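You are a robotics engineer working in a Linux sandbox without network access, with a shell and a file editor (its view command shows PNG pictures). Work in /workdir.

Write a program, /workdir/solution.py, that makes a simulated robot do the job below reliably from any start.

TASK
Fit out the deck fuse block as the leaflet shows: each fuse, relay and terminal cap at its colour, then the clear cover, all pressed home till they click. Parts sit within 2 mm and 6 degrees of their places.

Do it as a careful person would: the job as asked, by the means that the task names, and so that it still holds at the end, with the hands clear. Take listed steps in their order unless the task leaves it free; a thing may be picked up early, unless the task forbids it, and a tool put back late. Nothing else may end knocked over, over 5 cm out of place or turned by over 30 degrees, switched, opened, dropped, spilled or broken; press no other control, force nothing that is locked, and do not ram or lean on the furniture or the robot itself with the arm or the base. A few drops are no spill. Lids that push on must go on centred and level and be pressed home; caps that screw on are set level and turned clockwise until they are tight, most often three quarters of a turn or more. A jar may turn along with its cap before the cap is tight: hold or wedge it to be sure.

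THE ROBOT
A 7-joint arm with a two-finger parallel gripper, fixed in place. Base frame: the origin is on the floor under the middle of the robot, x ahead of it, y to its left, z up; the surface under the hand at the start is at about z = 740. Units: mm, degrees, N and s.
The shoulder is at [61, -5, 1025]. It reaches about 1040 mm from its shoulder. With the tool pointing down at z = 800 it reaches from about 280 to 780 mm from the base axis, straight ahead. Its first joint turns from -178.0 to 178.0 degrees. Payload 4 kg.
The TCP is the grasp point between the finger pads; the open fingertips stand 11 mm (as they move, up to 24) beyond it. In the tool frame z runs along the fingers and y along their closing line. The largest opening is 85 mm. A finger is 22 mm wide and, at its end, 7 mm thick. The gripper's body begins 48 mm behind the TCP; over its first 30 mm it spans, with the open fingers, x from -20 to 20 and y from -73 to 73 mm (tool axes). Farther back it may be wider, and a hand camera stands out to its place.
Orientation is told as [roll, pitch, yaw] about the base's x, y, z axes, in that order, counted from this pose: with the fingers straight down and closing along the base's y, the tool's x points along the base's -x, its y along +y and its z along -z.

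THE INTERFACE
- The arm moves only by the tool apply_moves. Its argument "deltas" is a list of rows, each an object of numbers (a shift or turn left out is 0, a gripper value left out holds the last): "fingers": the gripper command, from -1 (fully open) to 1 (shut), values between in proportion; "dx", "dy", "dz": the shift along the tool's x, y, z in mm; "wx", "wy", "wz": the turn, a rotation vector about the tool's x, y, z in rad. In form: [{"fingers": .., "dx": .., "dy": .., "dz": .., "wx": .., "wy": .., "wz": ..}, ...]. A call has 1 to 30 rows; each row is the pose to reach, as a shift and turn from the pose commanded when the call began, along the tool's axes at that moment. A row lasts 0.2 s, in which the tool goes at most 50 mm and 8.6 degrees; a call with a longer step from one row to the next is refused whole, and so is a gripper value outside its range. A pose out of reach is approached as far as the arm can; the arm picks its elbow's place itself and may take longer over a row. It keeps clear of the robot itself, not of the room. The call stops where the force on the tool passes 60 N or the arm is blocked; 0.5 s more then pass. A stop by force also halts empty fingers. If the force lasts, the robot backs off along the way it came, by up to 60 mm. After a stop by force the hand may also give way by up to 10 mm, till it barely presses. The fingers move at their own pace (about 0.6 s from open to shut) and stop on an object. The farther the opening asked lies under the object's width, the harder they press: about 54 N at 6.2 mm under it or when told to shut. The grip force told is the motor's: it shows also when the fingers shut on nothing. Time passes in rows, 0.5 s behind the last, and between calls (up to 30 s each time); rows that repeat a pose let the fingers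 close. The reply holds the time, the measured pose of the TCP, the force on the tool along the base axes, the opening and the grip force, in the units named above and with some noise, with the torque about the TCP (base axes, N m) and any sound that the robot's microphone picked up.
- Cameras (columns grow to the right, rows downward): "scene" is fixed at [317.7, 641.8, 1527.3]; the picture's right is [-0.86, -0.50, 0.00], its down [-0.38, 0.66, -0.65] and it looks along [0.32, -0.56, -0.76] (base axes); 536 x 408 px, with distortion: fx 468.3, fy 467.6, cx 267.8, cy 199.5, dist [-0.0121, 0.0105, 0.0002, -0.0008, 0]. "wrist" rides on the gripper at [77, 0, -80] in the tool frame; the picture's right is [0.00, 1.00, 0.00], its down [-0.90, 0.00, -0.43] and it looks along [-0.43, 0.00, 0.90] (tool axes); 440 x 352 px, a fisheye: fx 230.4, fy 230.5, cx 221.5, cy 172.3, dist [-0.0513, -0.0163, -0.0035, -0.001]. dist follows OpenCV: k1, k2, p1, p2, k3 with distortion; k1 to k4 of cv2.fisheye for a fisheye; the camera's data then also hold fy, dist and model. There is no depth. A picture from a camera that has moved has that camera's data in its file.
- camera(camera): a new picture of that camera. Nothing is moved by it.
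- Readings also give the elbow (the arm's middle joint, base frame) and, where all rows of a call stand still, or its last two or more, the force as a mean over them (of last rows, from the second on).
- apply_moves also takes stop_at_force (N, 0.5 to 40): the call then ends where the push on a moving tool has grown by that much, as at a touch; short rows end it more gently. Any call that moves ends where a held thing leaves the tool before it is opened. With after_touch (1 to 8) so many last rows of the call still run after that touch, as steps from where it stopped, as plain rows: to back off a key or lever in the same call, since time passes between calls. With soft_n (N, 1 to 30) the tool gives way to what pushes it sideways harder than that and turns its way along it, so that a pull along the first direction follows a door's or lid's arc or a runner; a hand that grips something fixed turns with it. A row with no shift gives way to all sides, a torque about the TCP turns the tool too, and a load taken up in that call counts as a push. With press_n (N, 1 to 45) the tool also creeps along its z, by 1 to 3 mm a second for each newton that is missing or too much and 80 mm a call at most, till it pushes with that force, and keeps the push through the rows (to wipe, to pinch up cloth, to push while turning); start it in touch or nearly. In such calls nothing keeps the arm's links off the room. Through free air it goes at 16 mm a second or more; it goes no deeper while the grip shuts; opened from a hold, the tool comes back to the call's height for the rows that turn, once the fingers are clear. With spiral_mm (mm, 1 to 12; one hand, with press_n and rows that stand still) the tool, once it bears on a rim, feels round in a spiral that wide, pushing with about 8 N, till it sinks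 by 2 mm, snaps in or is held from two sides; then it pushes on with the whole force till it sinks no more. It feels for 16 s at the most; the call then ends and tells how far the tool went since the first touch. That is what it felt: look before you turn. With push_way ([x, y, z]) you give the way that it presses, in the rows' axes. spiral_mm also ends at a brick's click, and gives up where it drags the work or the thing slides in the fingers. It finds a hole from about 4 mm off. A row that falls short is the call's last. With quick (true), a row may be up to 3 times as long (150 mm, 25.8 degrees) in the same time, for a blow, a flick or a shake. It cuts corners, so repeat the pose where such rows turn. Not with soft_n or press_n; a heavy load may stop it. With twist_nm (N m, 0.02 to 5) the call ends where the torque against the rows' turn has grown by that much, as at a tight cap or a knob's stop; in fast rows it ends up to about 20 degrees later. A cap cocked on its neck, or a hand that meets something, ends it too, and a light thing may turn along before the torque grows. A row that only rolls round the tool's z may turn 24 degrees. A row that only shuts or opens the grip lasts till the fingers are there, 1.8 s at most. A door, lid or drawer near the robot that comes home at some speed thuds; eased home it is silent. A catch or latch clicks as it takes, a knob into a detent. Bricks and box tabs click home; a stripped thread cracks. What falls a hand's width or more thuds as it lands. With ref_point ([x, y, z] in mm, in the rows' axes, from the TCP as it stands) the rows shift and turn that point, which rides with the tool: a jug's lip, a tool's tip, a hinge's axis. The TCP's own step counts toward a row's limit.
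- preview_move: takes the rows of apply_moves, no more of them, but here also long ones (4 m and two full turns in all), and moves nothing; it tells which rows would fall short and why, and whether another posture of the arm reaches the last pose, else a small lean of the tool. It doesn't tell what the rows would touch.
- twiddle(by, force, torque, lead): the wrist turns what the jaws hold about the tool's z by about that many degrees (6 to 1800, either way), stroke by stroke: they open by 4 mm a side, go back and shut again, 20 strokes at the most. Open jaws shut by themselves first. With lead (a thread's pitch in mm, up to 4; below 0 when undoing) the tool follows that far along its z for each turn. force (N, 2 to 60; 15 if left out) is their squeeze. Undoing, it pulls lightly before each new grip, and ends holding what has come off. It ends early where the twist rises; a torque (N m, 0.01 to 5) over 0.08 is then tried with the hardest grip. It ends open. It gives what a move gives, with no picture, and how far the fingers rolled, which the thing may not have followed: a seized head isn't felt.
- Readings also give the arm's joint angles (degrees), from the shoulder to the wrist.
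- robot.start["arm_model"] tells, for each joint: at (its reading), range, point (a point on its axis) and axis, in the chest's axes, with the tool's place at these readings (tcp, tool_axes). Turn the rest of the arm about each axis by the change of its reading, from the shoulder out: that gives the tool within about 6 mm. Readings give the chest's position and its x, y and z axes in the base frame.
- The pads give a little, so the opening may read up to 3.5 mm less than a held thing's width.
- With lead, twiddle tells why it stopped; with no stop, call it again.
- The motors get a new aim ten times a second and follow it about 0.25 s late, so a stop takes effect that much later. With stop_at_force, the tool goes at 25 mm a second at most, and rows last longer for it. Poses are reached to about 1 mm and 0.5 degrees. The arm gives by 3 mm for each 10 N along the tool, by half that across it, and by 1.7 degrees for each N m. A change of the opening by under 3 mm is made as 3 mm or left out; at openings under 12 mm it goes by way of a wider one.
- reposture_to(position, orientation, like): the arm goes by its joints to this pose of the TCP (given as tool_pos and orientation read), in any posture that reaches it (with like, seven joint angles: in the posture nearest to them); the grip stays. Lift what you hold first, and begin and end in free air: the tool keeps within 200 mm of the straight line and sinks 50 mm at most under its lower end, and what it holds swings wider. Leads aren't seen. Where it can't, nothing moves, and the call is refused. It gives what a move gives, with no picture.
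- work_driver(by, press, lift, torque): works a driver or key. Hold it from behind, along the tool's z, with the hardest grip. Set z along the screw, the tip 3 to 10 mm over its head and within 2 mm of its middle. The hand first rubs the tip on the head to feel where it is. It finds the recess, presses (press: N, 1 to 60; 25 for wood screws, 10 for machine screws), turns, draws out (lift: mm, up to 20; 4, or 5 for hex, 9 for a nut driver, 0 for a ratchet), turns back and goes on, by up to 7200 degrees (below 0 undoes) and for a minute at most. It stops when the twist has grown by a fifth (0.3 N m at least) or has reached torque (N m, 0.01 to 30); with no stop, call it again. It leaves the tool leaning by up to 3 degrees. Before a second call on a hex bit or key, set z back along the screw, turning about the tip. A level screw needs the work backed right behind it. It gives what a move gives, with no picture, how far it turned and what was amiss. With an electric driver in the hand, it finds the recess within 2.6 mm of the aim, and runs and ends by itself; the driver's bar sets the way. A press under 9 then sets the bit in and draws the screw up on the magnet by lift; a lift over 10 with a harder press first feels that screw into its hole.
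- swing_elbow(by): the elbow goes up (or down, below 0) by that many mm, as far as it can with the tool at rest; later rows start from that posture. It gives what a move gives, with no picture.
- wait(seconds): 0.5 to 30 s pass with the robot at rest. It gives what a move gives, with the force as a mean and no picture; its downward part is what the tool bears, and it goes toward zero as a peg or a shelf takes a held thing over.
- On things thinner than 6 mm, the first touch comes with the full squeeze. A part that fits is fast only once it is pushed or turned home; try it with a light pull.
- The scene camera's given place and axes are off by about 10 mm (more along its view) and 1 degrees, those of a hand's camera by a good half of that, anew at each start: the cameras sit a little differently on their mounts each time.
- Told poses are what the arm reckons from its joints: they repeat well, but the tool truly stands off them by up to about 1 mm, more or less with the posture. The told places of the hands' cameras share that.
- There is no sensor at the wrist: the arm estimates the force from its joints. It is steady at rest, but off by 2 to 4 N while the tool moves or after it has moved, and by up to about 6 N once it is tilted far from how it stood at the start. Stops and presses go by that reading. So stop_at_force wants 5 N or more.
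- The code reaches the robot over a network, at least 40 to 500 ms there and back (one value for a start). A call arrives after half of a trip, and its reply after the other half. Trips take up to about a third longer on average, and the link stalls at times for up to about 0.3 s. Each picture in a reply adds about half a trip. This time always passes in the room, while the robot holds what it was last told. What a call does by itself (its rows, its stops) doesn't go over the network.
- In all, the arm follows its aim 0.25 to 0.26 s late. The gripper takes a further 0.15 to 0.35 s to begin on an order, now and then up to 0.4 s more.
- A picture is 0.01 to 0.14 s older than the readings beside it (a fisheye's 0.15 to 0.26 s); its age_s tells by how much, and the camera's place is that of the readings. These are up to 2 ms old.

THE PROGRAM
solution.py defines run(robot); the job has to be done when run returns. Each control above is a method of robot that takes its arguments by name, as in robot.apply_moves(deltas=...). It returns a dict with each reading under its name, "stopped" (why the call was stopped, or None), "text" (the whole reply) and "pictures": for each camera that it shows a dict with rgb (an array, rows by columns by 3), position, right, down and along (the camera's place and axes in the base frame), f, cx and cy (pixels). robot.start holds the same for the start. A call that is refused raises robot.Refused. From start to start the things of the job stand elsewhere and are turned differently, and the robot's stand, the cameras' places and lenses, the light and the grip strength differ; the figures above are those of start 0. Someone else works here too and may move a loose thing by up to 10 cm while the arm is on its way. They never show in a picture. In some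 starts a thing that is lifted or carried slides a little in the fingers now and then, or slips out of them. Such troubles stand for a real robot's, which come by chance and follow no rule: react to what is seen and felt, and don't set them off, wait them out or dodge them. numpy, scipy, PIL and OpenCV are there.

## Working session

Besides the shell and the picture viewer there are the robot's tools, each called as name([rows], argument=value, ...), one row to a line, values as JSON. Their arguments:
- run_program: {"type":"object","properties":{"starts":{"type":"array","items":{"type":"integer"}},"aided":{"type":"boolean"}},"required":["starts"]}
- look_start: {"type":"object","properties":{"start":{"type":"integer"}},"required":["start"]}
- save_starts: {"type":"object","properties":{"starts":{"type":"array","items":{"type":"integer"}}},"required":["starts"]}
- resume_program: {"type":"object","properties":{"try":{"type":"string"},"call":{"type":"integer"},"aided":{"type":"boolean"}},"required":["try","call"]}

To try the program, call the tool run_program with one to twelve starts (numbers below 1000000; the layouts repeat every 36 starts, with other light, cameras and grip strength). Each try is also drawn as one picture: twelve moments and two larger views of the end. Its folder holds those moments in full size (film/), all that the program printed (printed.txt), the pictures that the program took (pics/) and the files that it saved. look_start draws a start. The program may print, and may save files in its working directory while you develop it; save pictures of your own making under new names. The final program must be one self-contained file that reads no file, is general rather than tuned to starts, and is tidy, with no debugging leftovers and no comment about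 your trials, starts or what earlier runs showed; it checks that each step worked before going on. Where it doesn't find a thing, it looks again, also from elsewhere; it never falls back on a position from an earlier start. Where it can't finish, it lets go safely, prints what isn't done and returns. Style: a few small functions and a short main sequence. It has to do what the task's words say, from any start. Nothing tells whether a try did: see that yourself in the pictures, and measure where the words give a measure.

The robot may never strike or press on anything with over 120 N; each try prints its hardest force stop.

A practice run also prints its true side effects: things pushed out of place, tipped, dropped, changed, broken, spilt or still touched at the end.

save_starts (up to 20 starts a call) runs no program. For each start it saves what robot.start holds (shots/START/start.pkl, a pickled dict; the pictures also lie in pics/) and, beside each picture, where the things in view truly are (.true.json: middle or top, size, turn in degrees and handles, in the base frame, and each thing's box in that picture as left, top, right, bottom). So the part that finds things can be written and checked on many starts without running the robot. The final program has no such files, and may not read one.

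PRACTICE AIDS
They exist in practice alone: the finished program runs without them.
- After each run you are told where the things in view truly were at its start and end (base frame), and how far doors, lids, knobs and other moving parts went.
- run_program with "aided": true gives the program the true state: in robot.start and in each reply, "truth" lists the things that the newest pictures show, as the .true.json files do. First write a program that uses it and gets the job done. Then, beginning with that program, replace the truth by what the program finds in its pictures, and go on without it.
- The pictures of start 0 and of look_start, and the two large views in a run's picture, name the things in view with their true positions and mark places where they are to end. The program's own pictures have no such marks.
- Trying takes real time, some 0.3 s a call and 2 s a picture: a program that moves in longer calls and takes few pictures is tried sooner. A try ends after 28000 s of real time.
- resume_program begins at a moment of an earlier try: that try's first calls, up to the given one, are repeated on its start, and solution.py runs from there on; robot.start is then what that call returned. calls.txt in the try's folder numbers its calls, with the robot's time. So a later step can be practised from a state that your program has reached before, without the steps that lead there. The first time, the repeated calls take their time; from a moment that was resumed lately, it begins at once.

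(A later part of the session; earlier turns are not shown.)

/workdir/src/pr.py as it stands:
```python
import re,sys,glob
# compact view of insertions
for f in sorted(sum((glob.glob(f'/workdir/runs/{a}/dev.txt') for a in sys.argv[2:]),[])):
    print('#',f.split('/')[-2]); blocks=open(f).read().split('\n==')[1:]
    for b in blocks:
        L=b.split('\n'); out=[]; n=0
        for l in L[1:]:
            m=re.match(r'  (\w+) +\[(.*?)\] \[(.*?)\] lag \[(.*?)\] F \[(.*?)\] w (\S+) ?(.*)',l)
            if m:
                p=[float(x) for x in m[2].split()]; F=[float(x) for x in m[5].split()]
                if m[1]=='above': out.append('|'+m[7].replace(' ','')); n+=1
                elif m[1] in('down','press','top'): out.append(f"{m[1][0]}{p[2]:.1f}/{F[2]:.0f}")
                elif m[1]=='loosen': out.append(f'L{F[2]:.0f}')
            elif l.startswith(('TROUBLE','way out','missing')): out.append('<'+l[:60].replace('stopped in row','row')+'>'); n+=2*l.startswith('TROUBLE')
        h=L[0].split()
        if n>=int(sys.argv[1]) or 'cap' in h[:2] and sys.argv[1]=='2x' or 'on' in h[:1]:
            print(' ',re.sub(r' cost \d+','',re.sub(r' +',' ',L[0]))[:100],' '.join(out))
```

run_program(starts=[72,74,76,78,79,80,82,83,85,87,88,89])

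```text
start 72: the simulator could not run this start; take another

start 74: the simulator could not run this start; take another

start 76: the program ran to its end; ended at 1213 s after 535 calls; force stops 0; side effects: none; picture: runs/026_start76/film.png
truly, at the start (base frame, mm): blue maxi fuse middle [560.0, 136.0, 767.0], turned -90.0 degrees; blue maxi fuse middle [631.0, 108.0, 753.0], turned -44.0 degrees; yellow maxi fuse middle [526.0, 282.0, 753.0], turned -70.0 degrees; yellow maxi fuse middle [596.0, 268.0, 753.0], turned -70.0 degrees; orange maxi fuse middle [560.0, 208.0, 767.0], turned -90.0 degrees; orange maxi fuse middle [630.0, 208.0, 767.0], turned -90.0 degrees; green maxi fuse middle [568.0, 337.0, 753.0], turned 109.0 degrees; green maxi fuse middle [630.0, 244.0, 767.0], turned -90.0 degrees; red maxi fuse middle [560.0, 172.0, 767.0], turned -90.0 degrees; red maxi fuse middle [630.0, 172.0, 767.0], turned -90.0 degrees; black plug-in relay middle [684.0, 278.0, 763.0], turned 0.0 degrees; grey plug-in relay middle [720.0, 203.0, 769.0], turned -90.0 degrees; black plug-in relay middle [796.0, 166.0, 763.0], turned -46.0 degrees; red terminal cap middle [540.0, -198.0, 761.0], turned 36.0 degrees; black terminal cap middle [527.0, -303.0, 761.0], turned 0.0 degrees; clear fuse cover middle [744.0, -326.0, 780.0], turned -119.0 degrees
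truly, at the end (base frame, mm): blue maxi fuse middle [649.0, -30.0, 792.0], turned -90.0 degrees; blue maxi fuse middle [701.0, 45.0, 792.0], turned -90.0 degrees; yellow maxi fuse middle [649.0, -5.0, 791.0], turned -90.0 degrees; yellow maxi fuse middle [701.0, 20.0, 791.0], turned -90.0 degrees; orange maxi fuse middle [701.0, -5.0, 792.0], turned -90.0 degrees; orange maxi fuse middle [649.0, -55.0, 791.0], turned -90.0 degrees; green maxi fuse middle [701.0, -30.0, 791.0], turned -90.0 degrees; green maxi fuse middle [649.0, 45.0, 791.0], turned -90.0 degrees; red maxi fuse middle [649.0, 20.0, 791.0], turned -90.0 degrees; red maxi fuse middle [701.0, -55.0, 791.0], turned -90.0 degrees; black plug-in relay middle [629.0, -110.0, 794.0], turned -90.0 degrees; grey plug-in relay middle [675.0, -110.0, 794.0], turned -90.0 degrees; black plug-in relay middle [721.0, -110.0, 794.0], turned -90.0 degrees; red terminal cap middle [707.0, -161.0, 792.0], turned 16.0 degrees; black terminal cap middle [643.0, -161.0, 792.0], turned -172.0 degrees; clear fuse cover middle [675.0, -5.0, 804.0], turned -90.0 degrees
All parts have clicked home.

start 78: the simulator could not run this start; take another

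start 79: the program ran to its end; ended at 1144 s after 515 calls; force stops 0; side effects: none; picture: runs/026_start79/film.png
truly, at the start (base frame, mm): blue maxi fuse middle [484.0, -117.0, 753.0], turned -45.0 degrees; blue maxi fuse middle [580.0, -14.0, 767.0], turned -90.0 degrees; yellow maxi fuse middle [510.0, 130.0, 767.0], turned -90.0 degrees; yellow maxi fuse middle [580.0, 130.0, 767.0], turned -90.0 degrees; orange maxi fuse middle [510.0, 58.0, 767.0], turned -90.0 degrees; orange maxi fuse middle [580.0, 58.0, 767.0], turned -90.0 degrees; green maxi fuse middle [510.0, 94.0, 767.0], turned -90.0 degrees; green maxi fuse middle [580.0, 94.0, 767.0], turned -90.0 degrees; red maxi fuse middle [487.0, -45.0, 753.0], turned 160.0 degrees; red maxi fuse middle [580.0, 22.0, 767.0], turned -90.0 degrees; black plug-in relay middle [660.0, 145.0, 763.0], turned 3.0 degrees; grey plug-in relay middle [635.0, 57.0, 763.0], turned -35.0 degrees; black plug-in relay middle [720.0, -5.0, 763.0], turned 99.0 degrees; red terminal cap middle [558.0, -386.0, 761.0], turned 21.0 degrees; black terminal cap middle [516.0, -456.0, 761.0], turned 114.0 degrees; clear fuse cover middle [689.0, -460.0, 780.0], turned 66.0 degrees
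truly, at the end (base frame, mm): blue maxi fuse middle [651.0, -104.0, 791.0], turned -90.0 degrees; blue maxi fuse middle [598.0, -179.0, 791.0], turned -90.0 degrees; yellow maxi fuse middle [651.0, -129.0, 791.0], turned 90.0 degrees; yellow maxi fuse middle [598.0, -154.0, 791.0], turned -90.0 degrees; orange maxi fuse middle [598.0, -204.0, 791.0], turned 90.0 degrees; orange maxi fuse middle [650.0, -154.0, 791.0], turned -90.0 degrees; green maxi fuse middle [650.0, -179.0, 791.0], turned -90.0 degrees; green maxi fuse middle [598.0, -104.0, 791.0], turned -90.0 degrees; red maxi fuse middle [598.0, -129.0, 791.0], turned 90.0 degrees; red maxi fuse middle [651.0, -204.0, 791.0], turned -90.0 degrees; black plug-in relay middle [671.0, -259.0, 794.0], turned -90.0 degrees; grey plug-in relay middle [625.0, -259.0, 794.0], turned -90.0 degrees; black plug-in relay middle [579.0, -259.0, 794.0], turned -90.0 degrees; red terminal cap middle [657.0, -310.0, 792.0], turned 85.0 degrees; black terminal cap middle [593.0, -310.0, 792.0], turned -47.0 degrees; clear fuse cover middle [625.0, -154.0, 804.0], turned 90.0 degrees
All parts have clicked home.

start 80: the simulator could not run this start; take another

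start 82: the simulator could not run this start; take another

start 83: the simulator could not run this start; take another

start 85: the program ran to its end; ended at 1286 s after 545 calls; force stops 0; side effects: none; picture: runs/026_start85/film.png
truly, at the start (base frame, mm): blue maxi fuse middle [503.0, -62.0, 753.0], turned 155.0 degrees; blue maxi fuse middle [571.0, 14.0, 753.0], turned 178.0 degrees; yellow maxi fuse middle [495.0, 203.0, 753.0], turned -180.0 degrees; yellow maxi fuse middle [580.0, 180.0, 767.0], turned -90.0 degrees; orange maxi fuse middle [510.0, 108.0, 767.0], turned -90.0 degrees; orange maxi fuse middle [580.0, 108.0, 767.0], turned -90.0 degrees; green maxi fuse middle [510.0, 144.0, 767.0], turned -90.0 degrees; green maxi fuse middle [580.0, 144.0, 767.0], turned -90.0 degrees; red maxi fuse middle [475.0, 20.0, 753.0], turned -49.0 degrees; red maxi fuse middle [525.0, 7.0, 753.0], turned -98.0 degrees; black plug-in relay middle [671.0, 213.0, 763.0], turned -12.0 degrees; grey plug-in relay middle [670.0, 103.0, 769.0], turned -90.0 degrees; black plug-in relay middle [709.0, 55.0, 763.0], turned -138.0 degrees; red terminal cap middle [486.0, -343.0, 761.0], turned -31.0 degrees; black terminal cap middle [503.0, -471.0, 761.0], turned 156.0 degrees; clear fuse cover middle [641.0, -438.0, 780.0], turned 113.0 degrees
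truly, at the end (base frame, mm): blue maxi fuse middle [599.0, -130.0, 791.0], turned -90.0 degrees; blue maxi fuse middle [651.0, -55.0, 791.0], turned 90.0 degrees; yellow maxi fuse middle [599.0, -105.0, 791.0], turned 90.0 degrees; yellow maxi fuse middle [651.0, -80.0, 791.0], turned -90.0 degrees; orange maxi fuse middle [599.0, -155.0, 791.0], turned 90.0 degrees; orange maxi fuse middle [651.0, -105.0, 791.0], turned -90.0 degrees; green maxi fuse middle [599.0, -55.0, 791.0], turned -90.0 degrees; green maxi fuse middle [651.0, -130.0, 791.0], turned 90.0 degrees; red maxi fuse middle [651.0, -155.0, 791.0], turned -90.0 degrees; red maxi fuse middle [599.0, -80.0, 791.0], turned -90.0 degrees; black plug-in relay middle [579.0, -210.0, 794.0], turned -90.0 degrees; grey plug-in relay middle [625.0, -210.0, 794.0], turned -90.0 degrees; black plug-in relay middle [671.0, -210.0, 794.0], turned -90.0 degrees; red terminal cap middle [657.0, -261.0, 792.0], turned 6.0 degrees; black terminal cap middle [593.0, -261.0, 792.0], turned -117.0 degrees; clear fuse cover middle [625.0, -105.0, 804.0], turned 90.0 degrees
All parts have clicked home.

start 87: the program ran to its end; ended at 1284 s after 555 calls; force stops 0; side effects: none; picture: runs/026_start87/film.png
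truly, at the start (base frame, mm): blue maxi fuse middle [526.0, 98.0, 753.0], turned -106.0 degrees; blue maxi fuse middle [630.0, 86.0, 767.0], turned -90.0 degrees; yellow maxi fuse middle [523.0, 190.0, 753.0], turned -43.0 degrees; yellow maxi fuse middle [614.0, 295.0, 753.0], turned 60.0 degrees; orange maxi fuse middle [519.0, 150.0, 753.0], turned 89.0 degrees; orange maxi fuse middle [630.0, 158.0, 767.0], turned -90.0 degrees; green maxi fuse middle [526.0, 264.0, 753.0], turned 4.0 degrees; green maxi fuse middle [668.0, 196.0, 753.0], turned -178.0 degrees; red maxi fuse middle [598.0, 101.0, 753.0], turned 21.0 degrees; red maxi fuse middle [630.0, 122.0, 767.0], turned -90.0 degrees; black plug-in relay middle [717.0, 272.0, 763.0], turned -13.0 degrees; grey plug-in relay middle [720.0, 153.0, 769.0], turned -90.0 degrees; black plug-in relay middle [720.0, 91.0, 769.0], turned -90.0 degrees; red terminal cap middle [538.0, -331.0, 761.0], turned 155.0 degrees; black terminal cap middle [586.0, -412.0, 761.0], turned 64.0 degrees; clear fuse cover middle [704.0, -347.0, 780.0], turned -26.0 degrees
truly, at the end (base frame, mm): blue maxi fuse middle [649.0, -80.0, 791.0], turned -90.0 degrees; blue maxi fuse middle [701.0, -5.0, 791.0], turned -90.0 degrees; yellow maxi fuse middle [649.0, -55.0, 791.0], turned -90.0 degrees; yellow maxi fuse middle [701.0, -30.0, 791.0], turned 90.0 degrees; orange maxi fuse middle [701.0, -55.0, 791.0], turned 90.0 degrees; orange maxi fuse middle [649.0, -105.0, 791.0], turned -90.0 degrees; green maxi fuse middle [649.0, -5.0, 791.0], turned -90.0 degrees; green maxi fuse middle [701.0, -80.0, 791.0], turned 90.0 degrees; red maxi fuse middle [701.0, -105.0, 791.0], turned -90.0 degrees; red maxi fuse middle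 [648.0, -30.0, 791.0], turned -90.0 degrees; black plug-in relay middle [721.0, -160.0, 794.0], turned -90.0 degrees; grey plug-in relay middle [675.0, -160.0, 794.0], turned -90.0 degrees; black plug-in relay middle [629.0, -160.0, 794.0], turned -90.0 degrees; red terminal cap middle [707.0, -211.0, 792.0], turned -35.0 degrees; black terminal cap middle [643.0, -211.0, 792.0], turned 173.0 degrees; clear fuse cover middle [675.0, -55.0, 804.0], turned 90.0 degrees
All parts have clicked home.

start 88: the program ran to its end; ended at 1260 s after 529 calls; force stops 0; side effects: none; picture: runs/026_start88/film.png
truly, at the start (base frame, mm): blue maxi fuse middle [510.0, 36.0, 767.0], turned -90.0 degrees; blue maxi fuse middle [589.0, 6.0, 753.0], turned -15.0 degrees; yellow maxi fuse middle [533.0, 203.0, 753.0], turned 148.0 degrees; yellow maxi fuse middle [605.0, 211.0, 753.0], turned 68.0 degrees; orange maxi fuse middle [522.0, 94.0, 763.0], turned -90.0 degrees; orange maxi fuse middle [580.0, 108.0, 767.0], turned -90.0 degrees; green maxi fuse middle [474.0, 190.0, 753.0], turned 162.0 degrees; green maxi fuse middle [618.0, 156.0, 753.0], turned 58.0 degrees; red maxi fuse middle [507.0, 4.0, 753.0], turned -116.0 degrees; red maxi fuse middle [580.0, 72.0, 767.0], turned -90.0 degrees; black plug-in relay middle [670.0, 165.0, 769.0], turned -90.0 degrees; grey plug-in relay middle [712.0, 108.0, 763.0], turned -23.0 degrees; black plug-in relay middle [718.0, 52.0, 763.0], turned -47.0 degrees; red terminal cap middle [476.0, -359.0, 761.0], turned -131.0 degrees; black terminal cap middle [513.0, -477.0, 761.0], turned 37.0 degrees; clear fuse cover middle [656.0, -422.0, 780.0], turned 107.0 degrees
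truly, at the end (base frame, mm): blue maxi fuse middle [651.0, -55.0, 792.0], turned -90.0 degrees; blue maxi fuse middle [599.0, -130.0, 791.0], turned -90.0 degrees; yellow maxi fuse middle [651.0, -80.0, 791.0], turned -90.0 degrees; yellow maxi fuse middle [599.0, -105.0, 791.0], turned 90.0 degrees; orange maxi fuse middle [651.0, -105.0, 791.0], turned -90.0 degrees; orange maxi fuse middle [599.0, -155.0, 791.0], turned -90.0 degrees; green maxi fuse middle [599.0, -55.0, 791.0], turned -90.0 degrees; green maxi fuse middle [651.0, -130.0, 791.0], turned -90.0 degrees; red maxi fuse middle [599.0, -80.0, 791.0], turned 90.0 degrees; red maxi fuse middle [651.0, -155.0, 791.0], turned -90.0 degrees; black plug-in relay middle [671.0, -210.0, 794.0], turned -90.0 degrees; grey plug-in relay middle [625.0, -210.0, 794.0], turned -90.0 degrees; black plug-in relay middle [579.0, -210.0, 794.0], turned -90.0 degrees; red terminal cap middle [657.0, -261.0, 792.0], turned -124.0 degrees; black terminal cap middle [593.0, -261.0, 792.0], turned -106.0 degrees; clear fuse cover middle [625.0, -105.0, 804.0], turned 90.0 degrees
All parts have clicked home.

start 89: the program ran to its end; ended at 1245 s after 597 calls; force stops 0; side effects: none; picture: runs/026_start89/film.png
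truly, at the start (base frame, mm): blue maxi fuse middle [560.0, -64.0, 767.0], turned -90.0 degrees; blue maxi fuse middle [630.0, -64.0, 767.0], turned -90.0 degrees; yellow maxi fuse middle [529.0, 102.0, 753.0], turned 54.0 degrees; yellow maxi fuse middle [604.0, 104.0, 753.0], turned 84.0 degrees; orange maxi fuse middle [595.0, 29.0, 753.0], turned -137.0 degrees; orange maxi fuse middle [630.0, 8.0, 767.0], turned -90.0 degrees; green maxi fuse middle [584.0, 141.0, 753.0], turned 14.0 degrees; green maxi fuse middle [656.0, 138.0, 753.0], turned -131.0 degrees; red maxi fuse middle [560.0, -28.0, 767.0], turned -90.0 degrees; red maxi fuse middle [630.0, -28.0, 767.0], turned -90.0 degrees; black plug-in relay middle [750.0, 95.0, 763.0], turned 65.0 degrees; grey plug-in relay middle [687.0, 29.0, 763.0], turned 35.0 degrees; black plug-in relay middle [757.0, -76.0, 763.0], turned -119.0 degrees; red terminal cap middle [579.0, -448.0, 761.0], turned -57.0 degrees; black terminal cap middle [529.0, -519.0, 761.0], turned -32.0 degrees; clear fuse cover middle [685.0, -515.0, 780.0], turned -90.0 degrees
truly, at the end (base frame, mm): blue maxi fuse middle [701.0, -155.0, 791.0], turned -90.0 degrees; blue maxi fuse middle [649.0, -230.0, 791.0], turned -90.0 degrees; yellow maxi fuse middle [701.0, -180.0, 791.0], turned 90.0 degrees; yellow maxi fuse middle [649.0, -205.0, 791.0], turned 90.0 degrees; orange maxi fuse middle [701.0, -205.0, 791.0], turned 90.0 degrees; orange maxi fuse middle [649.0, -255.0, 791.0], turned -90.0 degrees; green maxi fuse middle [701.0, -230.0, 791.0], turned 90.0 degrees; green maxi fuse middle [649.0, -155.0, 791.0], turned -90.0 degrees; red maxi fuse middle [649.0, -180.0, 791.0], turned 90.0 degrees; red maxi fuse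 middle [701.0, -255.0, 791.0], turned 90.0 degrees; black plug-in relay middle [721.0, -310.0, 794.0], turned -90.0 degrees; grey plug-in relay middle [675.0, -310.0, 794.0], turned -90.0 degrees; black plug-in relay middle [629.0, -310.0, 794.0], turned 90.0 degrees; red terminal cap middle [707.0, -361.0, 792.0], turned -133.0 degrees; black terminal cap middle [643.0, -361.0, 792.0], turned -138.0 degrees; clear fuse cover middle [675.0, -205.0, 804.0], turned -90.0 degrees
All parts have clicked home.
```

```bash
cd /workdir; ls -d runs/026*; for d in runs/026_start{72,74,78,80,82,83}; do echo $d; ls $d 2>&1 | head; done; free -g; export OMP_NUM_THREADS=1; python src/st.py '026_*' 2>&1 | tail -30; python src/pr.py 2 '026_*' 2>&1 | tail -40
```

```text
runs/026_start72
runs/026_start74
runs/026_start76
runs/026_start78
runs/026_start79
runs/026_start80
runs/026_start82
runs/026_start83
runs/026_start85
runs/026_start87
runs/026_start88
runs/026_start89
runs/026_start72
dev.txt
pics
printed.txt
solution.py
runs/026_start74
dev.txt
pics
printed.txt
solution.py
runs/026_start78
dev.txt
pics
printed.txt
solution.py
runs/026_start80
dev.txt
pics
printed.txt
solution.py
runs/026_start82
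dev.txt
pics
printed.txt
solution.py
runs/026_start83
dev.txt
pics
printed.txt
solution.py
               total        used        free      shared  buff/cache   available
Mem:               3           0           3           0           0           3
Swap:              0           0           0
026_start74 49 fuse 1 the blue fuse isn't where it was
026_start74 54 fuse 1 the blue fuse isn't where it was
026_start74 59 fuse 1 the blue fuse isn't where it was
026_start74 64 fuse 1 the blue fuse isn't where it was
026_start74 69 fuse 1 the blue fuse isn't where it was
026_start74 74 fuse 1 the blue fuse isn't where it was
026_start74 79 fuse 1 the blue fuse isn't where it was
026_start74 84 fuse 1 the blue fuse isn't where it was
026_start74 89 fuse 1 the blue fuse isn't where it was
026_start74 126 fuse 3 stopped in row 5: the held thing left the tool; the commanded pose is now the meas
026_start76 19 fuse 2 stopped in row 6: the held thing left the tool; the commanded pose is now the meas
026_start76 24 fuse 1 the blue fuse isn't where it was
026_start76 29 fuse 1 the blue fuse isn't where it was
026_start76 37 fuse 1 stopped in row 7: the held thing left the tool; the commanded pose is now the meas
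026_start80 38 fuse 2 stopped in row 3: the held thing left the tool; the commanded pose is now the meas
026_start80 73 fuse 1 stopped in row 5: the held thing left the tool; the commanded pose is now the meas
026_start80 81 fuse 0 stopped in row 9: the held thing left the tool; the commanded pose is now the meas
026_start83 8 fuse 0 stopped in row 7: the held thing left the tool; the commanded pose is now the meas
026_start89 252 relay 2 stopped in row 12: the held thing left the tool; the commanded pose is now the mea
('cap', 0) 12 heights [ 0.8  1.1  1.5 16.4 16.8] top [1.4, 1.4, 1.6, 1.7, 1.7, 16.0, 16.4, 16.8]
('cover', 0) 6 heights [0.5 1.  1.6 1.8 1.9] top [0.5, 1.5, 1.6, 1.7, 1.7, 1.9]
('fuse', 0) 89 heights [ 4.5  5.4  8.7 10.1 11.5] top [10.1, 10.1, 10.3, 10.5, 10.5, 10.6, 10.7, 11.5]
('fuse', 1) 46 heights [-0.6 -0.2  0.6  1.3 14.2] top [1.1, 1.2, 1.3, 1.3, 1.4, 2.1, 13.6, 14.2]
('relay', 0) 18 heights [ 5.8  7.9  9.2 10.4 10.7] top [9.3, 9.4, 9.9, 9.9, 10.2, 10.3, 10.5, 10.7]
('relay', 1) 13 heights [-0.4 -0.3  0.3  1.   1.2] top [0.3, 0.3, 0.4, 0.7, 0.8, 0.8, 1.0, 1.2]
click fuse 89 [11.  12.  17.  21.2 27. ]
click relay 18 [16.  19.1 22.  35.  36. ]
click cap 12 [18.  19.  23.  30.7 32. ]
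click cover 6 [12.  15.5 21.  23.  25. ]
[]
# 026_start72
# 026_start74
   blue fuse [-145. 40. -19.] st 1 w 29.2 4.5 sl 45 45 [-45. 191. 0.] t 173 pic 32 <TROUBLE the blue fuse isn't where it was> <missing [] 194>
   blue fuse [-145. 41. -19.] st 1 w 29.2 4.5 sl 45 45 [-45. 191. 0.] t 194 pic 37 <TROUBLE the blue fuse isn't where it was> <missing [] 217>
   blue fuse [-145. 41. -19.] st 1 w 29.2 4.5 sl 45 45 [-45. 191. 0.] t 217 pic 42 <TROUBLE the blue fuse isn't where it was> <missing [] 240>
   blue fuse [-145. 41. -19.] st 1 w 29.2 4.5 sl 45 45 [-45. 191. 0.] t 240 pic 47 <TROUBLE the blue fuse isn't where it was> <missing [] 261>
   blue fuse [-145. 41. -19.] st 1 w 29.2 4.5 sl 45 45 [-45. 191. 0.] t 261 pic 52 <TROUBLE the blue fuse isn't where it was> <missing [] 284>
   blue fuse [-145. 41. -19.] st 1 w 29.2 4.5 sl 45 45 [-45. 191. 0.] t 284 pic 57 <TROUBLE the blue fuse isn't where it was> <missing [] 307>
   blue fuse [-145. 41. -19.] st 1 w 29.2 4.5 sl 45 45 [-45. 191. 0.] t 307 pic 62 <TROUBLE the blue fuse isn't where it was> <missing [] 328>
   blue fuse [-145. 41. -19.] st 1 w 29.2 4.5 sl 45 45 [-45. 191. 0.] t 328 pic 67 <TROUBLE the blue fuse isn't where it was> <missing [] 351>
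   blue fuse [-145. 41. -19.] st 1 w 29.2 4.5 sl 45 45 [-45. 191. 0.] t 351 pic 72 <TROUBLE the blue fuse isn't where it was> <missing [] 372>
   blue fuse [-145. 41. -19.] st 1 w 29.2 4.5 sl 45 45 [-45. 191. 0.] t 372 pic 77 <TROUBLE the blue fuse isn't where it was> <missing [] 394>
   blue fuse [-145. 41. -19.] st 1 w 29.2 4.5 sl 45 45 [-45. 191. 0.] t 394 pic 82 <TROUBLE the blue fuse isn't where it was> <missing [] 417>
   blue fuse [-145. 41. -19.] st 1 w 29.2 4.5 sl 45 45 [-45. 191. 0.] t 417 pic 87 <TROUBLE the blue fuse isn't where it was> <missing [] 440>
   blue fuse [-145. 41. -19.] st 1 w 29.2 4.5 sl 45 45 [-45. 191. 0.] t 440 pic 92 <TROUBLE the blue fuse isn't where it was> <missing [] 460>
   blue fuse [-145. 41. -19.] st 1 w 29.2 4.5 sl 45 45 [-45. 191. 0.] t 460 pic 97 <TROUBLE the blue fuse isn't where it was> <missing [] 483>
   yellow fuse [-121. 359. -19.] st 3 w 34.0 4.5 sl 0 0 [-145. 110. -19.] t 587 pic 108 <TROUBLE row 5: the held thing left the tool; the >
# 026_start76
   blue fuse [-44. 156. -19.] st 2 w 29.2 4.5 sl 0 0 [-145. 40. -19.] t 147 pic 29 <TROUBLE row 6: the held thing left the tool; the > <missing [] 184>
   blue fuse [-141. 51. -19.] st 1 w 29.2 4.5 sl 45 45 [-45. 191. 0.] t 184 pic 34 <TROUBLE the blue fuse isn't where it was> <missing [] 206>
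   blue fuse [-140. 50. -19.] st 1 w 29.2 4.5 sl 45 45 [-45. 191. 0.] t 206 pic 39 <TROUBLE the blue fuse isn't where it was> <missing [] 228>
   blue fuse [-141. 51. -19.] st 1 w 29.2 4.5 sl 45 45 [-45. 191. 0.] t 228 pic 44 <TROUBLE row 7: the held thing left the tool; the > <missing [] 259>
# 026_start78
# 026_start79
# 026_start80
   yellow fuse [-57. 412. -19.] st 2 w 29.2 4.5 sl 0 0 [-145. 40. -19.] t 207 pic 33 <TROUBLE row 3: the held thing left the tool; the > <missing [] 250>
   yellow fuse [-145. 39. -19.] st 1 w 29.2 4.5 sl 45 45 [-45. 191. 0.] t 367 pic 49 |[0.0.] <TROUBLE row 5: the held thing left the tool; the > <missing [] 415>
   yellow fuse [-46. 191. 1.] st 0 w 29.2 4.5 sl 2 0 [26. 75. 24.] t 415 pic 55 <TROUBLE row 9: the held thing left the tool; the > <missing [] 454>
   yellow fuse [-145. 40. -19.] st 1 w 29.2 4.5 sl 45 45 [-115. 191. 0.] t 482 pic 63 |[0.0.] d13.6/3 |[3.0.] d1.3/7
# 026_start82
# 026_start83
   blue fuse [-45. 191. 0.] st 0 w 8.9 4.5 sl 1 0 [ 26. 100. 24.] t 86 pic 27 <TROUBLE row 7: the held thing left the tool; the > <missing [] 146>
# 026_start85
# 026_start87
# 026_start88
# 026_start89
   green fuse [-144. 110. -19.] st 1 w 29.2 4.5 sl 38 52 [-45. 299. 0.] t 673 pic 70 |[0.0.] d14.2/3 |[3.0.] d2.1/7
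   black relay [ 77. 345. -10.] st 2 w 28 4.5 sl 15 15 [-145. 110. -10.] t 1000 pic 89 <TROUBLE row 12: the held thing left the tool; the> <missing [] 1032>
```

```bash
cd /workdir; for s in 72 74 78 80 82 83; do echo "#### $s"; cat runs/026_start$s/printed.txt | tail -3; wc -l runs/026_start$s/dev.txt; ls -la --time-style=full-iso runs/026_start$s/dev.txt runs/026_start$s/solution.py | awk '{print $7}'; ls runs/026_start$s/pics | wc -l; tail -6 runs/026_start$s/dev.txt | cut -c1-170; done; for s in 76 79 85 87 88 89; do ls -la --time-style=full-iso runs/026_start$s/dev.txt runs/026_start$s/solution.py | awk '{print $7}'; done
```

```text
#### 72
113 runs/026_start72/dev.txt
15:51:21.447711051
15:01:12.963413745
112
  shut     [0.3 0.2 0.6] [-0.  -0.  -0.2] lag [0.7 0.2 1.1] F [ 2. -2.  4.] w 29.2
  lifted   [0.4 0.1 0.9] [ 0.  -0.  -0.1] lag [0.4 0.1 0.9] F [-1. -0. -3.] w 29.2 None
  down     [-0.2 -0.1  1.6] [-0.1  0.   0.3] lag [-0.   0.2  2.8] F [-1. -0.  6.] w 29.2
confirm [-1.    0.93  0.77] 0.0

== green fuse [-146.   41.  -19.] st 1 cost 14 w 29.2 4.5 sl 38 52 [-45. 299.   0.] t 485 pic 54
#### 74
126 runs/026_start74/dev.txt
15:14:40.515630609
15:00:57.929581481
222
== yellow fuse [-121.  359.  -19.] st 3 cost 26 w 34.0 4.5 sl 0 0 [-145.  110.  -19.] t 587 pic 108
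confirm [ 0.41  0.14 -0.82] 0.01
  at       [0.3 0.1 0. ] [-0.2  0.3 -0.3] lag [0.7 0.4 1.3] F [ 1.  0. -1.] w 42.8
  shut     [0.4 0.1 0.1] [-0.2  0.3 -0.3] lag [0.8 0.4 1.4] F [ 1.  0. -0.] w 34.1
  lifted   [0.7 0.9 1. ] [ 0.2  0.3 -0.1] lag [0.7 0.9 1. ] F [ 0.  0. -0.] w 34.1 None
TROUBLE stopped in row 5: the held thing left the tool; the commanded pose is now the measured one
#### 78
101 runs/026_start78/dev.txt
15:14:10.855629525
15:01:29.063683116
112
== orange fuse [-80. 347. -19.] st 3 cost 30 w 43.0 4.5 sl 0 0 [-145.   40.  -19.] t 462 pic 49
confirm [-0.23  0.09  0.89] 0.01
  at       [-0.3 -0.2  0.3] [0.  0.3 0.2] lag [-0.5 -0.5  0.3] F [-0.  2.  4.] w 52.1
  shut     [-0.  -0.1  0.7] [-0.2 -0.2  0.1] lag [-0.2 -0.4  0.7] F [-0.  2.  4.] w 42.2
  lifted   [-0.4 -0.5 -0.2] [-0.3  0.1 -0.2] lag [-0.4 -0.5 -0.2] F [-1.  1. -1.] w 42.2 None
  down     [0.4 0.4 0.2] [0.3 0.2 0.1] lag [-0.4  0.1  1.8] F [-3. -0.  4.] w 42.2
#### 80
111 runs/026_start80/dev.txt
15:51:18.943710960
15:00:59.277978041
138
  lifted   [ 1.1  0.  -0.5] [ 0.1  0.  -0.2] lag [ 1.1  0.  -0.5] F [ 0. -0. -2.] w 29.2 None
  above    [-0.2  0.4  0. ] [-0.   0.1 -0. ] lag [ 0.  -0.  -0.1] F [-0. -0.  1.] w 29.2 [0. 0.]
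  down     [ 0.  -0.4  6.8] [-0.1 -0.1  0.2] lag [0. 0. 0.] F [ 0. -0. -3.] w 29.2 3
  press    [-0.3 -0.1  6.1] [-0.3 -0.6  0.2] lag [ 2.1 -0.   6.5] F [-0. -2.  6.] w 29.2 3
  press    [-0.8 -0.3  4.7] [-0.3 -1.   0.2] lag [ 3.7 -0.5 12.3] F [ 0. -1. 13.] w 29.2 3
  press    [-1.  -0.1  0. ] [-0.5 -1.2  0.2] lag [ 5.4 -0.6 14.8] F [ 3. -2. 16.] w 29.2 4
#### 82
98 runs/026_start82/dev.txt
15:51:20.003710999
15:00:59.096100202
116
  down     [0.5 0.2 5.5] [-0.1  0.3  0.1] lag [0. 0. 0.] F [-3.  1.  1.] w 29.1 4
  press    [0.2 0.3 5.4] [-0.2 -0.1  0.1] lag [ 2.  -0.5  7.1] F [-3.  1.  9.] w 29.1 4
  press    [-0.5  0.3  0.8] [-0.2 -0.4  0.1] lag [ 3.6 -1.1  9.7] F [ 0. -0. 13.] w 29.1 5

== orange fuse [-45. 263.   0.] st 0 cost 2 w 29.2 4.5 sl 1 0 [26. 50. 24.] t 527 pic 55
confirm [-0.2  -0.07 -1.89] 0.0
#### 83
98 runs/026_start83/dev.txt
15:51:20.007710999
15:01:30.462509242
114
  down     [ 0.6 -0.1  5.9] [ 0.4 -0.1  0.1] lag [0. 0. 0.] F [-1.  1. -0.] w 29.1 4
  press    [0.1 0.1 5.8] [ 0.1 -0.7  0.1] lag [ 1.6 -0.8  7.1] F [1. 0. 9.] w 29.1 4
  press    [-0.1  0.1  0.7] [ 0.1 -0.8  0.1] lag [ 3.6 -1.8  9.2] F [ 1.  1. 12.] w 29.1 5

== orange fuse [-115.  263.    0.] st 0 cost 2 w 29.2 4.5 sl 2 0 [26. 50. 24.] t 456 pic 54
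confirm [0. 0. 0.] 0.0
16:02:43.572637408
15:01:28.720882366
16:01:16.707732808
15:01:29.068431945
16:03:32.299737764
15:01:13.731399760
16:03:14.639737118
15:00:59.267549172
16:04:44.499740402
15:01:11.971420144
16:06:36.047744479
15:01:12.796959265
```

```bash
cd /workdir; sed -n 1,100p runs/026_start74/dev.txt | cut -c1-170; sed -n 1,50p runs/026_start76/dev.txt | cut -c1-170; ls runs/026_start74/pics | head -100 | tr '\n' ' '
```

```text
missing [] 86

== blue fuse [-45. 191.   0.] st 0 cost 1 w 8.9 4.5 sl 1 0 [ 26. 100.  24.] t 86 pic 27
confirm [0.02 0.14 0.51] 0.02
  at       [0.1 1.  0.1] [ 0.2 -0.2  0.4] lag [1.  0.3 0.2] F [-0. -0. -0.] w 18.3
  shut     [0.1 0.2 0.1] [ 0.  -0.2  0.3] lag [ 1.  -0.5  0.2] F [-1. -3. -0.] w 8.7
  lifted   [0.4 0.5 0.7] [ 0.1 -0.1  0.3] lag [0.4 0.5 0.7] F [1. 1. 1.] w 8.7 None
  above    [ 0.4  0.3 -0. ] [ 0.1 -0.1 -0.1] lag [0.5 0.2 0.2] F [-1.  1.  1.] w 8.7 [0. 0.]
  down     [ 0.3 -1.5  9. ] [-0.1 -0.1 -0.2] lag [0. 0. 0.] F [ 0. -2.  1.] w 8.7 0
  press    [-0.5 -1.4  6.3] [-0.3 -0.6 -0.3] lag [ 1.6 -0.1  4.5] F [ 1. -2.  6.] w 8.7 0
  press    [-0.8 -1.3  4.9] [-0.3 -0.8 -0.3] lag [ 2.7 -0.1 10.3] F [ 1. -2. 14.] w 8.7 0
  press    [-0.9 -1.3  0.4] [-0.3 -1.1 -0.3] lag [ 4.6 -0.3 13. ] F [ 0. -2. 17.] w 8.7 1

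== blue fuse [-116.  113.  -19.] st 2 cost 22 w 29.2 4.5 sl 0 0 [-145.   40.  -19.] t 149 pic 29
confirm [-0.1   0.14  2.41] 0.04
  at       [-0.6 -0.   0.2] [ 0.1 -0.3  0.2] lag [-0.6  0.7 -0. ] F [0. 1. 0.] w 38.8
  shut     [-0.5 -0.   0.4] [ 0.1 -0.3  0.2] lag [-0.5  0.7  0.2] F [0. 1. 0.] w 29.4
  lifted   [-0.4  1.1 -0. ] [0.2 0.1 0.1] lag [-0.4  1.1 -0. ] F [ 1.  1. -1.] w 29.4 None
  down     [-0.1 -0.3  0.7] [ 0.2 -0.1 -0. ] lag [-0.1  0.5  1.6] F [-0.  1.  3.] w 29.4
confirm [0.25 0.39 1.29] 0.02

== blue fuse [-145.   40.  -19.] st 1 cost 13 w 29.2 4.5 sl 45 45 [-45. 191.   0.] t 173 pic 32
confirm [0. 0. 0.] 0.36
TROUBLE the blue fuse isn't where it was
missing [] 194

== blue fuse [-145.   41.  -19.] st 1 cost 13 w 29.2 4.5 sl 45 45 [-45. 191.   0.] t 194 pic 37
confirm [0. 0. 0.] 0.36
TROUBLE the blue fuse isn't where it was
missing [] 217

== blue fuse [-145.   41.  -19.] st 1 cost 13 w 29.2 4.5 sl 45 45 [-45. 191.   0.] t 217 pic 42
confirm [0. 0. 0.] 0.34
TROUBLE the blue fuse isn't where it was
missing [] 240

== blue fuse [-145.   41.  -19.] st 1 cost 13 w 29.2 4.5 sl 45 45 [-45. 191.   0.] t 240 pic 47
confirm [0. 0. 0.] 0.32
TROUBLE the blue fuse isn't where it was
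missing [] 261

== blue fuse [-145.   41.  -19.] st 1 cost 13 w 29.2 4.5 sl 45 45 [-45. 191.   0.] t 261 pic 52
confirm [0. 0. 0.] 0.35
TROUBLE the blue fuse isn't where it was
missing [] 284

== blue fuse [-145.   41.  -19.] st 1 cost 13 w 29.2 4.5 sl 45 45 [-45. 191.   0.] t 284 pic 57
confirm [0. 0. 0.] 0.37
TROUBLE the blue fuse isn't where it was
missing [] 307

== blue fuse [-145.   41.  -19.] st 1 cost 13 w 29.2 4.5 sl 45 45 [-45. 191.   0.] t 307 pic 62
confirm [0. 0. 0.] 0.35
TROUBLE the blue fuse isn't where it was
missing [] 328

== blue fuse [-145.   41.  -19.] st 1 cost 13 w 29.2 4.5 sl 45 45 [-45. 191.   0.] t 328 pic 67
confirm [0. 0. 0.] 0.37
TROUBLE the blue fuse isn't where it was
missing [] 351

== blue fuse [-145.   41.  -19.] st 1 cost 13 w 29.2 4.5 sl 45 45 [-45. 191.   0.] t 351 pic 72
confirm [0. 0. 0.] 0.36
TROUBLE the blue fuse isn't where it was
missing [] 372

== blue fuse [-145.   41.  -19.] st 1 cost 13 w 29.2 4.5 sl 45 45 [-45. 191.   0.] t 372 pic 77
confirm [0. 0. 0.] 0.37
TROUBLE the blue fuse isn't where it was
missing [] 394

== blue fuse [-145.   41.  -19.] st 1 cost 13 w 29.2 4.5 sl 45 45 [-45. 191.   0.] t 394 pic 82
confirm [0. 0. 0.] 0.31
TROUBLE the blue fuse isn't where it was
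missing [] 417

== blue fuse [-145.   41.  -19.] st 1 cost 13 w 29.2 4.5 sl 45 45 [-45. 191.   0.] t 417 pic 87
confirm [0. 0. 0.] 0.37
TROUBLE the blue fuse isn't where it was
missing [] 440

== blue fuse [-145.   41.  -19.] st 1 cost 13 w 29.2 4.5 sl 45 45 [-45. 191.   0.] t 440 pic 92
confirm [0. 0. 0.] 0.36
TROUBLE the blue fuse isn't where it was
missing [] 460

== blue fuse [-145.   41.  -19.] st 1 cost 13 w 29.2 4.5 sl 45 45 [-45. 191.   0.] t 460 pic 97
confirm [0. 0. 0.] 0.35
TROUBLE the blue fuse isn't where it was
missing [] 483

== blue fuse [-145.   41.  -19.] st 1 cost 13 w 29.2 4.5 sl 45 45 [-45. 191.   0.] t 483 pic 102
confirm [0. 0. 0.] 0.26
  at       [-0.5 -0.7 -0. ] [ 0.  -0.1 -0.1] lag [-0.6 -0.2 -0.5] F [-1.  0. -1.] w 37.5
  shut     [-0.5 -0.8  0.1] [ 0.  -0.1 -0.1] lag [-0.6 -0.3 -0.4] F [-1.  0. -1.] w 29.1
  lifted   [-0.2 -0.5 -0.4] [ 0.1  0.1 -0.3] lag [-0.2 -0.5 -0.4] F [-1.  1. -1.] w 29.1 None
  above    [ 0.1 -0.4 -0.2] [ 0.   0.2 -0. ] lag [-0.  -0.4 -0.4] F [-1.  2. -1.] w 29.1 [0. 0.]
  down     [ 0.1  0.2 -0.6] [ 0.   0.2 -0. ] lag [ 0.  -0.2 -0. ] F [-1.  1. -0.] w 29.1 1

== blue fuse [-45. 191.   0.] st 0 cost 1 w 8.9 4.5 sl 0 0 [-26.  25.  24.] t 514 pic 104
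missing [] 86

== blue fuse [-115.  191.    1.] st 0 cost 1 w 8.9 4.5 sl 1 0 [-26.  25.  24.] t 86 pic 27
confirm [ 0.4   0.52 -0.83] 0.02
  at       [-0.4  0.5 -0.2] [-0.   0.  -0.3] lag [-0.3  0.7 -0.5] F [0. 1. 1.] w 17.7
  shut     [0.1 0.  0.2] [-0.   0.  -0.3] lag [ 0.2  0.2 -0.1] F [1. 1. 1.] w 8.7
  lifted   [ 0.   0.2 -0.3] [-0.   0.1 -0.2] lag [ 0.   0.2 -0.3] F [0. 0. 1.] w 8.7 None
  above    [ 0.3  0.1 -0.3] [ 0.1 -0.  -0. ] lag [ 0.2  0.2 -0.3] F [0. 1. 1.] w 8.7 [0. 0.]
  down     [ 0.7  0.  10.1] [-0.4 -0.1  0.1] lag [0. 0. 0.] F [-0.  0.  1.] w 8.7 0
  press    [-0.5  0.   7.8] [-0.4 -0.5  0.1] lag [ 1.2 -0.1  4.9] F [1. 0. 6.] w 8.7 0
  press    [-0.2 -0.1  6.5] [-0.4 -0.9  0.1] lag [ 3.1 -0.3 10.8] F [ 1.  0. 14.] w 8.7 0
  press    [-0.3 -0.2  1.9] [-0.4 -1.2  0.1] lag [ 4.9 -0.5 13.4] F [ 2.  0. 17.] w 8.7 1

== blue fuse [-44. 156. -19.] st 2 cost 22 w 29.2 4.5 sl 0 0 [-145.   40.  -19.] t 147 pic 29
confirm [0. 0. 0.] 0.02
  at       [-0.3 -0.2  0. ] [-0.3  0.1 -0.4] lag [-0.8 -0.1  0.5] F [-0.  0.  1.] w 38.7
  shut     [-0.2 -0.2  0.3] [-0.3  0.1 -0.4] lag [-0.7 -0.1  0.8] F [-0.  0.  2.] w 29.1
  lifted   [-0.8 -0.5  0.6] [ 0.   0.  -0.2] lag [-0.8 -0.5  0.6] F [-0. -1. -1.] w 29.1 None
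TROUBLE stopped in row 6: the held thing left the tool; the commanded pose is now the measured one
missing [] 184

== blue fuse [-141.   51.  -19.] st 1 cost 13 w 29.2 4.5 sl 45 45 [-45. 191.   0.] t 184 pic 34
confirm [0. 0. 0.] 0.33
TROUBLE the blue fuse isn't where it was
missing [] 206

== blue fuse [-140.   50.  -19.] st 1 cost 13 w 29.2 4.5 sl 45 45 [-45. 191.   0.] t 206 pic 39
confirm [0. 0. 0.] 0.35
TROUBLE the blue fuse isn't where it was
missing [] 228

== blue fuse [-141.   51.  -19.] st 1 cost 13 w 29.2 4.5 sl 45 45 [-45. 191.   0.] t 228 pic 44
confirm [0. 0. 0.] 0.29
  at       [ 0.2 -0.3  0.3] [-0. -0.  0.] lag [ 0.1 -0.2  0.4] F [ 1. -1. -1.] w 38.1
  shut     [ 0.2 -0.4  0.4] [-0. -0.  0.] lag [ 0.1 -0.3  0.5] F [ 0. -1. -1.] w 29.1
  lifted   [  0.   -0.5 -14.7] [-0.1 -0.   0. ] lag [0. 0. 0.] F [ 0. -2. -0.] w 0.0 stopped in row 7: the held thing left the tool; the commande
TROUBLE stopped in row 7: the held thing left the tool; the commanded pose is now the measured one
missing [] 259

== blue fuse [-140.   49.  -19.] st 1 cost 19 w 29.2 4.5 sl 45 45 [-45. 191.   0.] t 259 pic 49
confirm [0. 0. 0.] 0.25
  at       [0.2 0.1 0.5] [-0.1 -0.2  0.3] lag [-0.1  0.   0.3] F [-0. -0. -1.] w 38.4
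  shut     [0.3 0.  0.7] [-0.1 -0.2  0.4] lag [-0.  -0.1  0.5] F [-0. -0. -1.] w 29.1
  lifted   [ 0.1  0.  -0.2] [-0.3  0.1  0.1] lag [ 0.1  0.  -0.2] F [ 0. -1. -2.] w 29.1 None
  above    [-0.  -0.1 -0.4] [ 0.  -0.   0.2] lag [-0.2  0.6 -1.1] F [ 1.  0. -0.] w 29.1 [0. 0.]
  down     [ 0.8 -0.8  0. ] [ 0.1  0.1 -0.2] lag [ 0.6 -0.2 -0. ] F [3. 1. 0.] w 29.1 1

== blue fuse [-45. 191.   0.] st 0 cost 1 w 8.9 4.5 sl 0 0 [ 26. 100.  24.] t 290 pic 51
confirm [-0.29  0.5  -1.09] 0.02
  at       [-0.1 -0.6  0.3] [-0.1  0.1  0.2] lag [-0.3 -0.2 -0. ] F [0. 0. 2.] w 18.0
000_scene.json 000_scene.png 000_wrist.json 000_wrist.png 003_wrist.json 003_wrist.png 005_wrist.json 005_wrist.png 007_wrist.json 007_wrist.png 010_wrist.json 010_wrist.png 012_wrist.json 012_wrist.png 015_wrist.json 015_wrist.png 017_wrist.json 017_wrist.png 020_wrist.json 020_wrist.png 022_wrist.json 022_wrist.png 025_wrist.json 025_wrist.png 027_wrist.json 027_wrist.png 030_wrist.json 030_wrist.png 032_wrist.json 032_wrist.png 035_wrist.json 035_wrist.png 037_wrist.json 037_wrist.png 040_wrist.json 040_wrist.png 042_wrist.json 042_wrist.png 044_wrist.json 044_wrist.png 047_wrist.json 047_wrist.png 050_wrist.json 050_wrist.png 052_wrist.json 052_wrist.png 054_wrist.json 054_wrist.png 057_wrist.json 057_wrist.png 059_wrist.json 059_wrist.png 062_wrist.json 062_wrist.png 064_wrist.json 064_wrist.png 066_wrist.json 066_wrist.png 069_wrist.json 069_wrist.png 078_wrist.json 078_wrist.png 091_wrist.json 091_wrist.png 098_wrist.json 098_wrist.png 104_wrist.json 104_wrist.png 106_wrist.json 106_wrist.png 110_wrist.json 110_wrist.png 112_wrist.json 112_wrist.png 115_wrist.json 115_wrist.png 117_wrist.json 117_wrist.png 119_wrist.json 119_wrist.png 123_wrist.json 123_wrist.png 125_wrist.json 125_wrist.png 127_wrist.json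 127_wrist.png 130_wrist.json 130_wrist.png 132_wrist.json 132_wrist.png 136_wrist.json 136_wrist.png 138_wrist.json 138_wrist.png 140_wrist.json 140_wrist.png 142_wrist.json 142_wrist.png 145_wrist.json 145_wrist.png 
```

```bash
cd /workdir; cat src/P.py; cat src/t36.py; cat src/pv.py; cat src/t42.py
```

```text
import glob,os,sys,pickle,time,json
sys.path.insert(0,'/workdir/src')
from mont import mont
for _f in sorted(glob.glob('/workdir/p/[a-y]_*.py')): exec(compile(open(_f).read(),_f,'exec'))
np.set_printoptions(precision=2,suppress=True,linewidth=170)
def load(r): return pickle.load(open(f'/workdir/runs/{r}/log.pkl','rb'))
def draw(v,edges,solid,scale=2,im=None,col=(255,0,255)):
    if im is None: im=cv2.resize(np.clip(v.rgb,0,255).astype(np.uint8),None,fx=scale,fy=scale,interpolation=cv2.INTER_CUBIC)
    e=edges if solid is None else v.showing(edges,solid)
    for p in v.project(e[:,0]): cv2.circle(im,tuple(((p+0.5)*scale-0.5).round().astype(int)),1,col,-1)
    return im
PAL=np.array([(150,180,220),(60,60,60),(170,130,90),(0,0,255),(0,190,0),(255,255,0),(255,120,0),(255,0,0)],np.uint8)
def showh(h):
    im=np.zeros(h.shape+(3,),np.uint8)
    for b,c in zip((MAT_BLUE,WOOD,DARK,LIGHT,BLUE,GREEN,YELLOW,ORANGE,RED),((150,180,220),(170,130,90),(40,40,40),(230,230,230),(0,0,255),(0,190,0),(255,255,0),(255,120,0),(255,0,0))): im[h&b>0]=c
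    im[h==(DARK|WOOD)]=(90,60,30); im[h==(DARK|MAT_BLUE)]=(50,70,110); im[h==ANY]=(128,0,128)
    return im
from pv import *
KN={'fuse':FUSE,'relay':RELAY,'cap':CAP,'cover':COVER}
ims=[]
for a in sys.argv[1:]:
    r,idx=a.split(':'); D,L,cam=getrun(r)
    for i in eval(f'[{idx}]'):
        v=getview(L,cam,i); name,hold,st=L[i]['extra']; k=KN[name.split()[-1]]; pose=v.tool@inv(hold)
        e=moved(np.vstack([k.edges]+([box_edges(k.pins,4)] if len(k.pins.poses) else [])),pose)
        im=draw(v,e,k.solid.grown(-0.3).at(pose),scale=3)
        c=(v.project(origin(pose)[None])[0]*3).astype(int)
        im=im[c[1]-170:c[1]+100,c[0]-135:c[0]+135].copy(); cv2.putText(im,f'{r[-2:]}:{i}',(4,16),0,0.6,(255,0,255),2); ims.append(im)
mont(ims,6)
from lay import *
def getrun(r):
    D=pickle.load(open(f'/workdir/runs/{r}/run.pkl','rb')); L=D['log']; cam=Camera(L[0]['pic'],L[0]['tool']); cam.mount=D['mount']
    return D,L,cam
def getview(L,cam,i):
    l=L[i]; v=View(cam,l['pic'],l['kit'],l['width']); v.n=i; return v
if __name__=='__main__':
    ims=[]; sc=float(os.environ.get('SC',1)); crop=os.environ.get('CROP')
    for a in sys.argv[1:]:
        r,idx=a.split(':'); D,L,cam=getrun(r)
        for i in eval(f'[{idx}]'):
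            im=L[i]['pic']['rgb'].copy()
            if crop: im=im[110:300,130:310].copy()
            im=cv2.resize(im,None,fx=sc,fy=sc,interpolation=cv2.INTER_CUBIC)
            cv2.putText(im,str(i),(4,16),0,0.6,(255,0,255),2); ims.append(im)
    mont(ims,int(os.environ.get('COLS',3)))
from ih import *
def blade_edges(pins):
    rows=[]
    for pose,(w,_,h) in zip(pins.poses,pins.halves):
        for y in (Y,-Y):
            rows+=[[origin(pose)+(s*w,0,t*h),Z,s*X,y] for s in (-1,1) for t in (-0.5,0.3)]
            rows+=[[origin(pose)+(0,0,-h),X,-Z,y]]
    return np.reshape(rows,(-1,4,3))
def groups(L):
    g=[]
    for i,l in enumerate(L[:-1]):
        if l['width']>80 and i>27: g.append(i)
        else:
            if len(g)>=3: yield g
            g=[]
def cases(runs):
  for r in runs:
    D,L,cam=getrun(r); getview(L,cam,2).tell_hues(); seen=[]
    for g in groups(L):
        g=g[:4]; B=[]
        for i in g:
            v=getview(L,cam,i); v.tell_hues(); B.append(Backdrop(v,SCENERY+[(v.fingers.grown(2),ANY)]))
        nxt=min(g[-1]+1,len(L)-1)
        parts=[mkpart(*q) for q in L[nxt]['parts']]
        T={}
        for i in g:
            for t in L[i]['truth']:
                if t['name'].split()[-1] in KN: T[tuple(t['centre'])]=t
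        look=np.mean([b.view.eye+b.view.pose[:3,2]*170 for b in B],0)
        for t in T.values():
            c=apply(inv(B[0].view.kit),np.array([t['centre']]))[0]
            k=KN[t['name'].split()[-1]]
            home=any(length(apply(shift(*s),mid(k)[None])[0]-c)<2.5 for st in STEPS if st[0] is k for s in st[2]) or any(length(apply(h,mid(k)[None])[0]-c)<2.5 for h in k.holders)
            if length((c-look)[:2])<90 and not home and k is not COVER and not any(length(c-s)<1.5 for s in seen):
                seen.append(c)
                name=t['name'].split()[0]+' '+k.name
                mine=[p for p in parts if p.name==name]
                p=min(mine,key=lambda p:-1 if p.pose is None else length(origin(p.pose)-c))
                yield r,g,with_parts(B,[o for o in parts if o is not p]),p,c,t
if __name__=='__main__':
  old=merit; W=0
  def merit(backs,part,pose):
    s=old(backs,part,pose)
    if W and len(part.kind.pins.poses):
        for back in backs:
            e=back.view.showing(moved(blade_edges(part.kind.pins),pose),part.kind.body.at(pose))
            e=e[back.clear(e[:,0],back.view.project(e[:,0]))]
            if len(e):
                _,off,w=back.view.match(e,1.5); s+=W*np.sum(np.minimum(2*w,1)*np.exp(-(off/0.7)**2)-0.4)/len(backs)
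    return s
  import P,pv,ih
  for r,g,B,p,c,t in cases(sys.argv[1:]):
    res=[]
    for W in (0,):
        fit.__globals__['merit']=merit
        sc,pose=max([fit(B,p,s) for s in likely_spots(B,p,SPOTS,3 if p.colour&(DARK|RED) else 1)]+[(-999,None)],key=lambda x:x[0])
        if pose is None: res.append('none'); continue
        tw=max(merit(watching(B,origin(pose)),p,pose@x) for x in p.kind.twins[1:] if x[2,2]<-0.5)
        res.append(f"err {length(apply(pose,mid(p.kind)[None])[0]-c):.1f} {lean(pose[:3,2])-t['tilt']:.0f} sc {sc:.0f} twin {tw:.0f}")
    print(r[-2:],g[0],p.name,c.round(),t['tilt'],' | '.join(res),flush=True)
```

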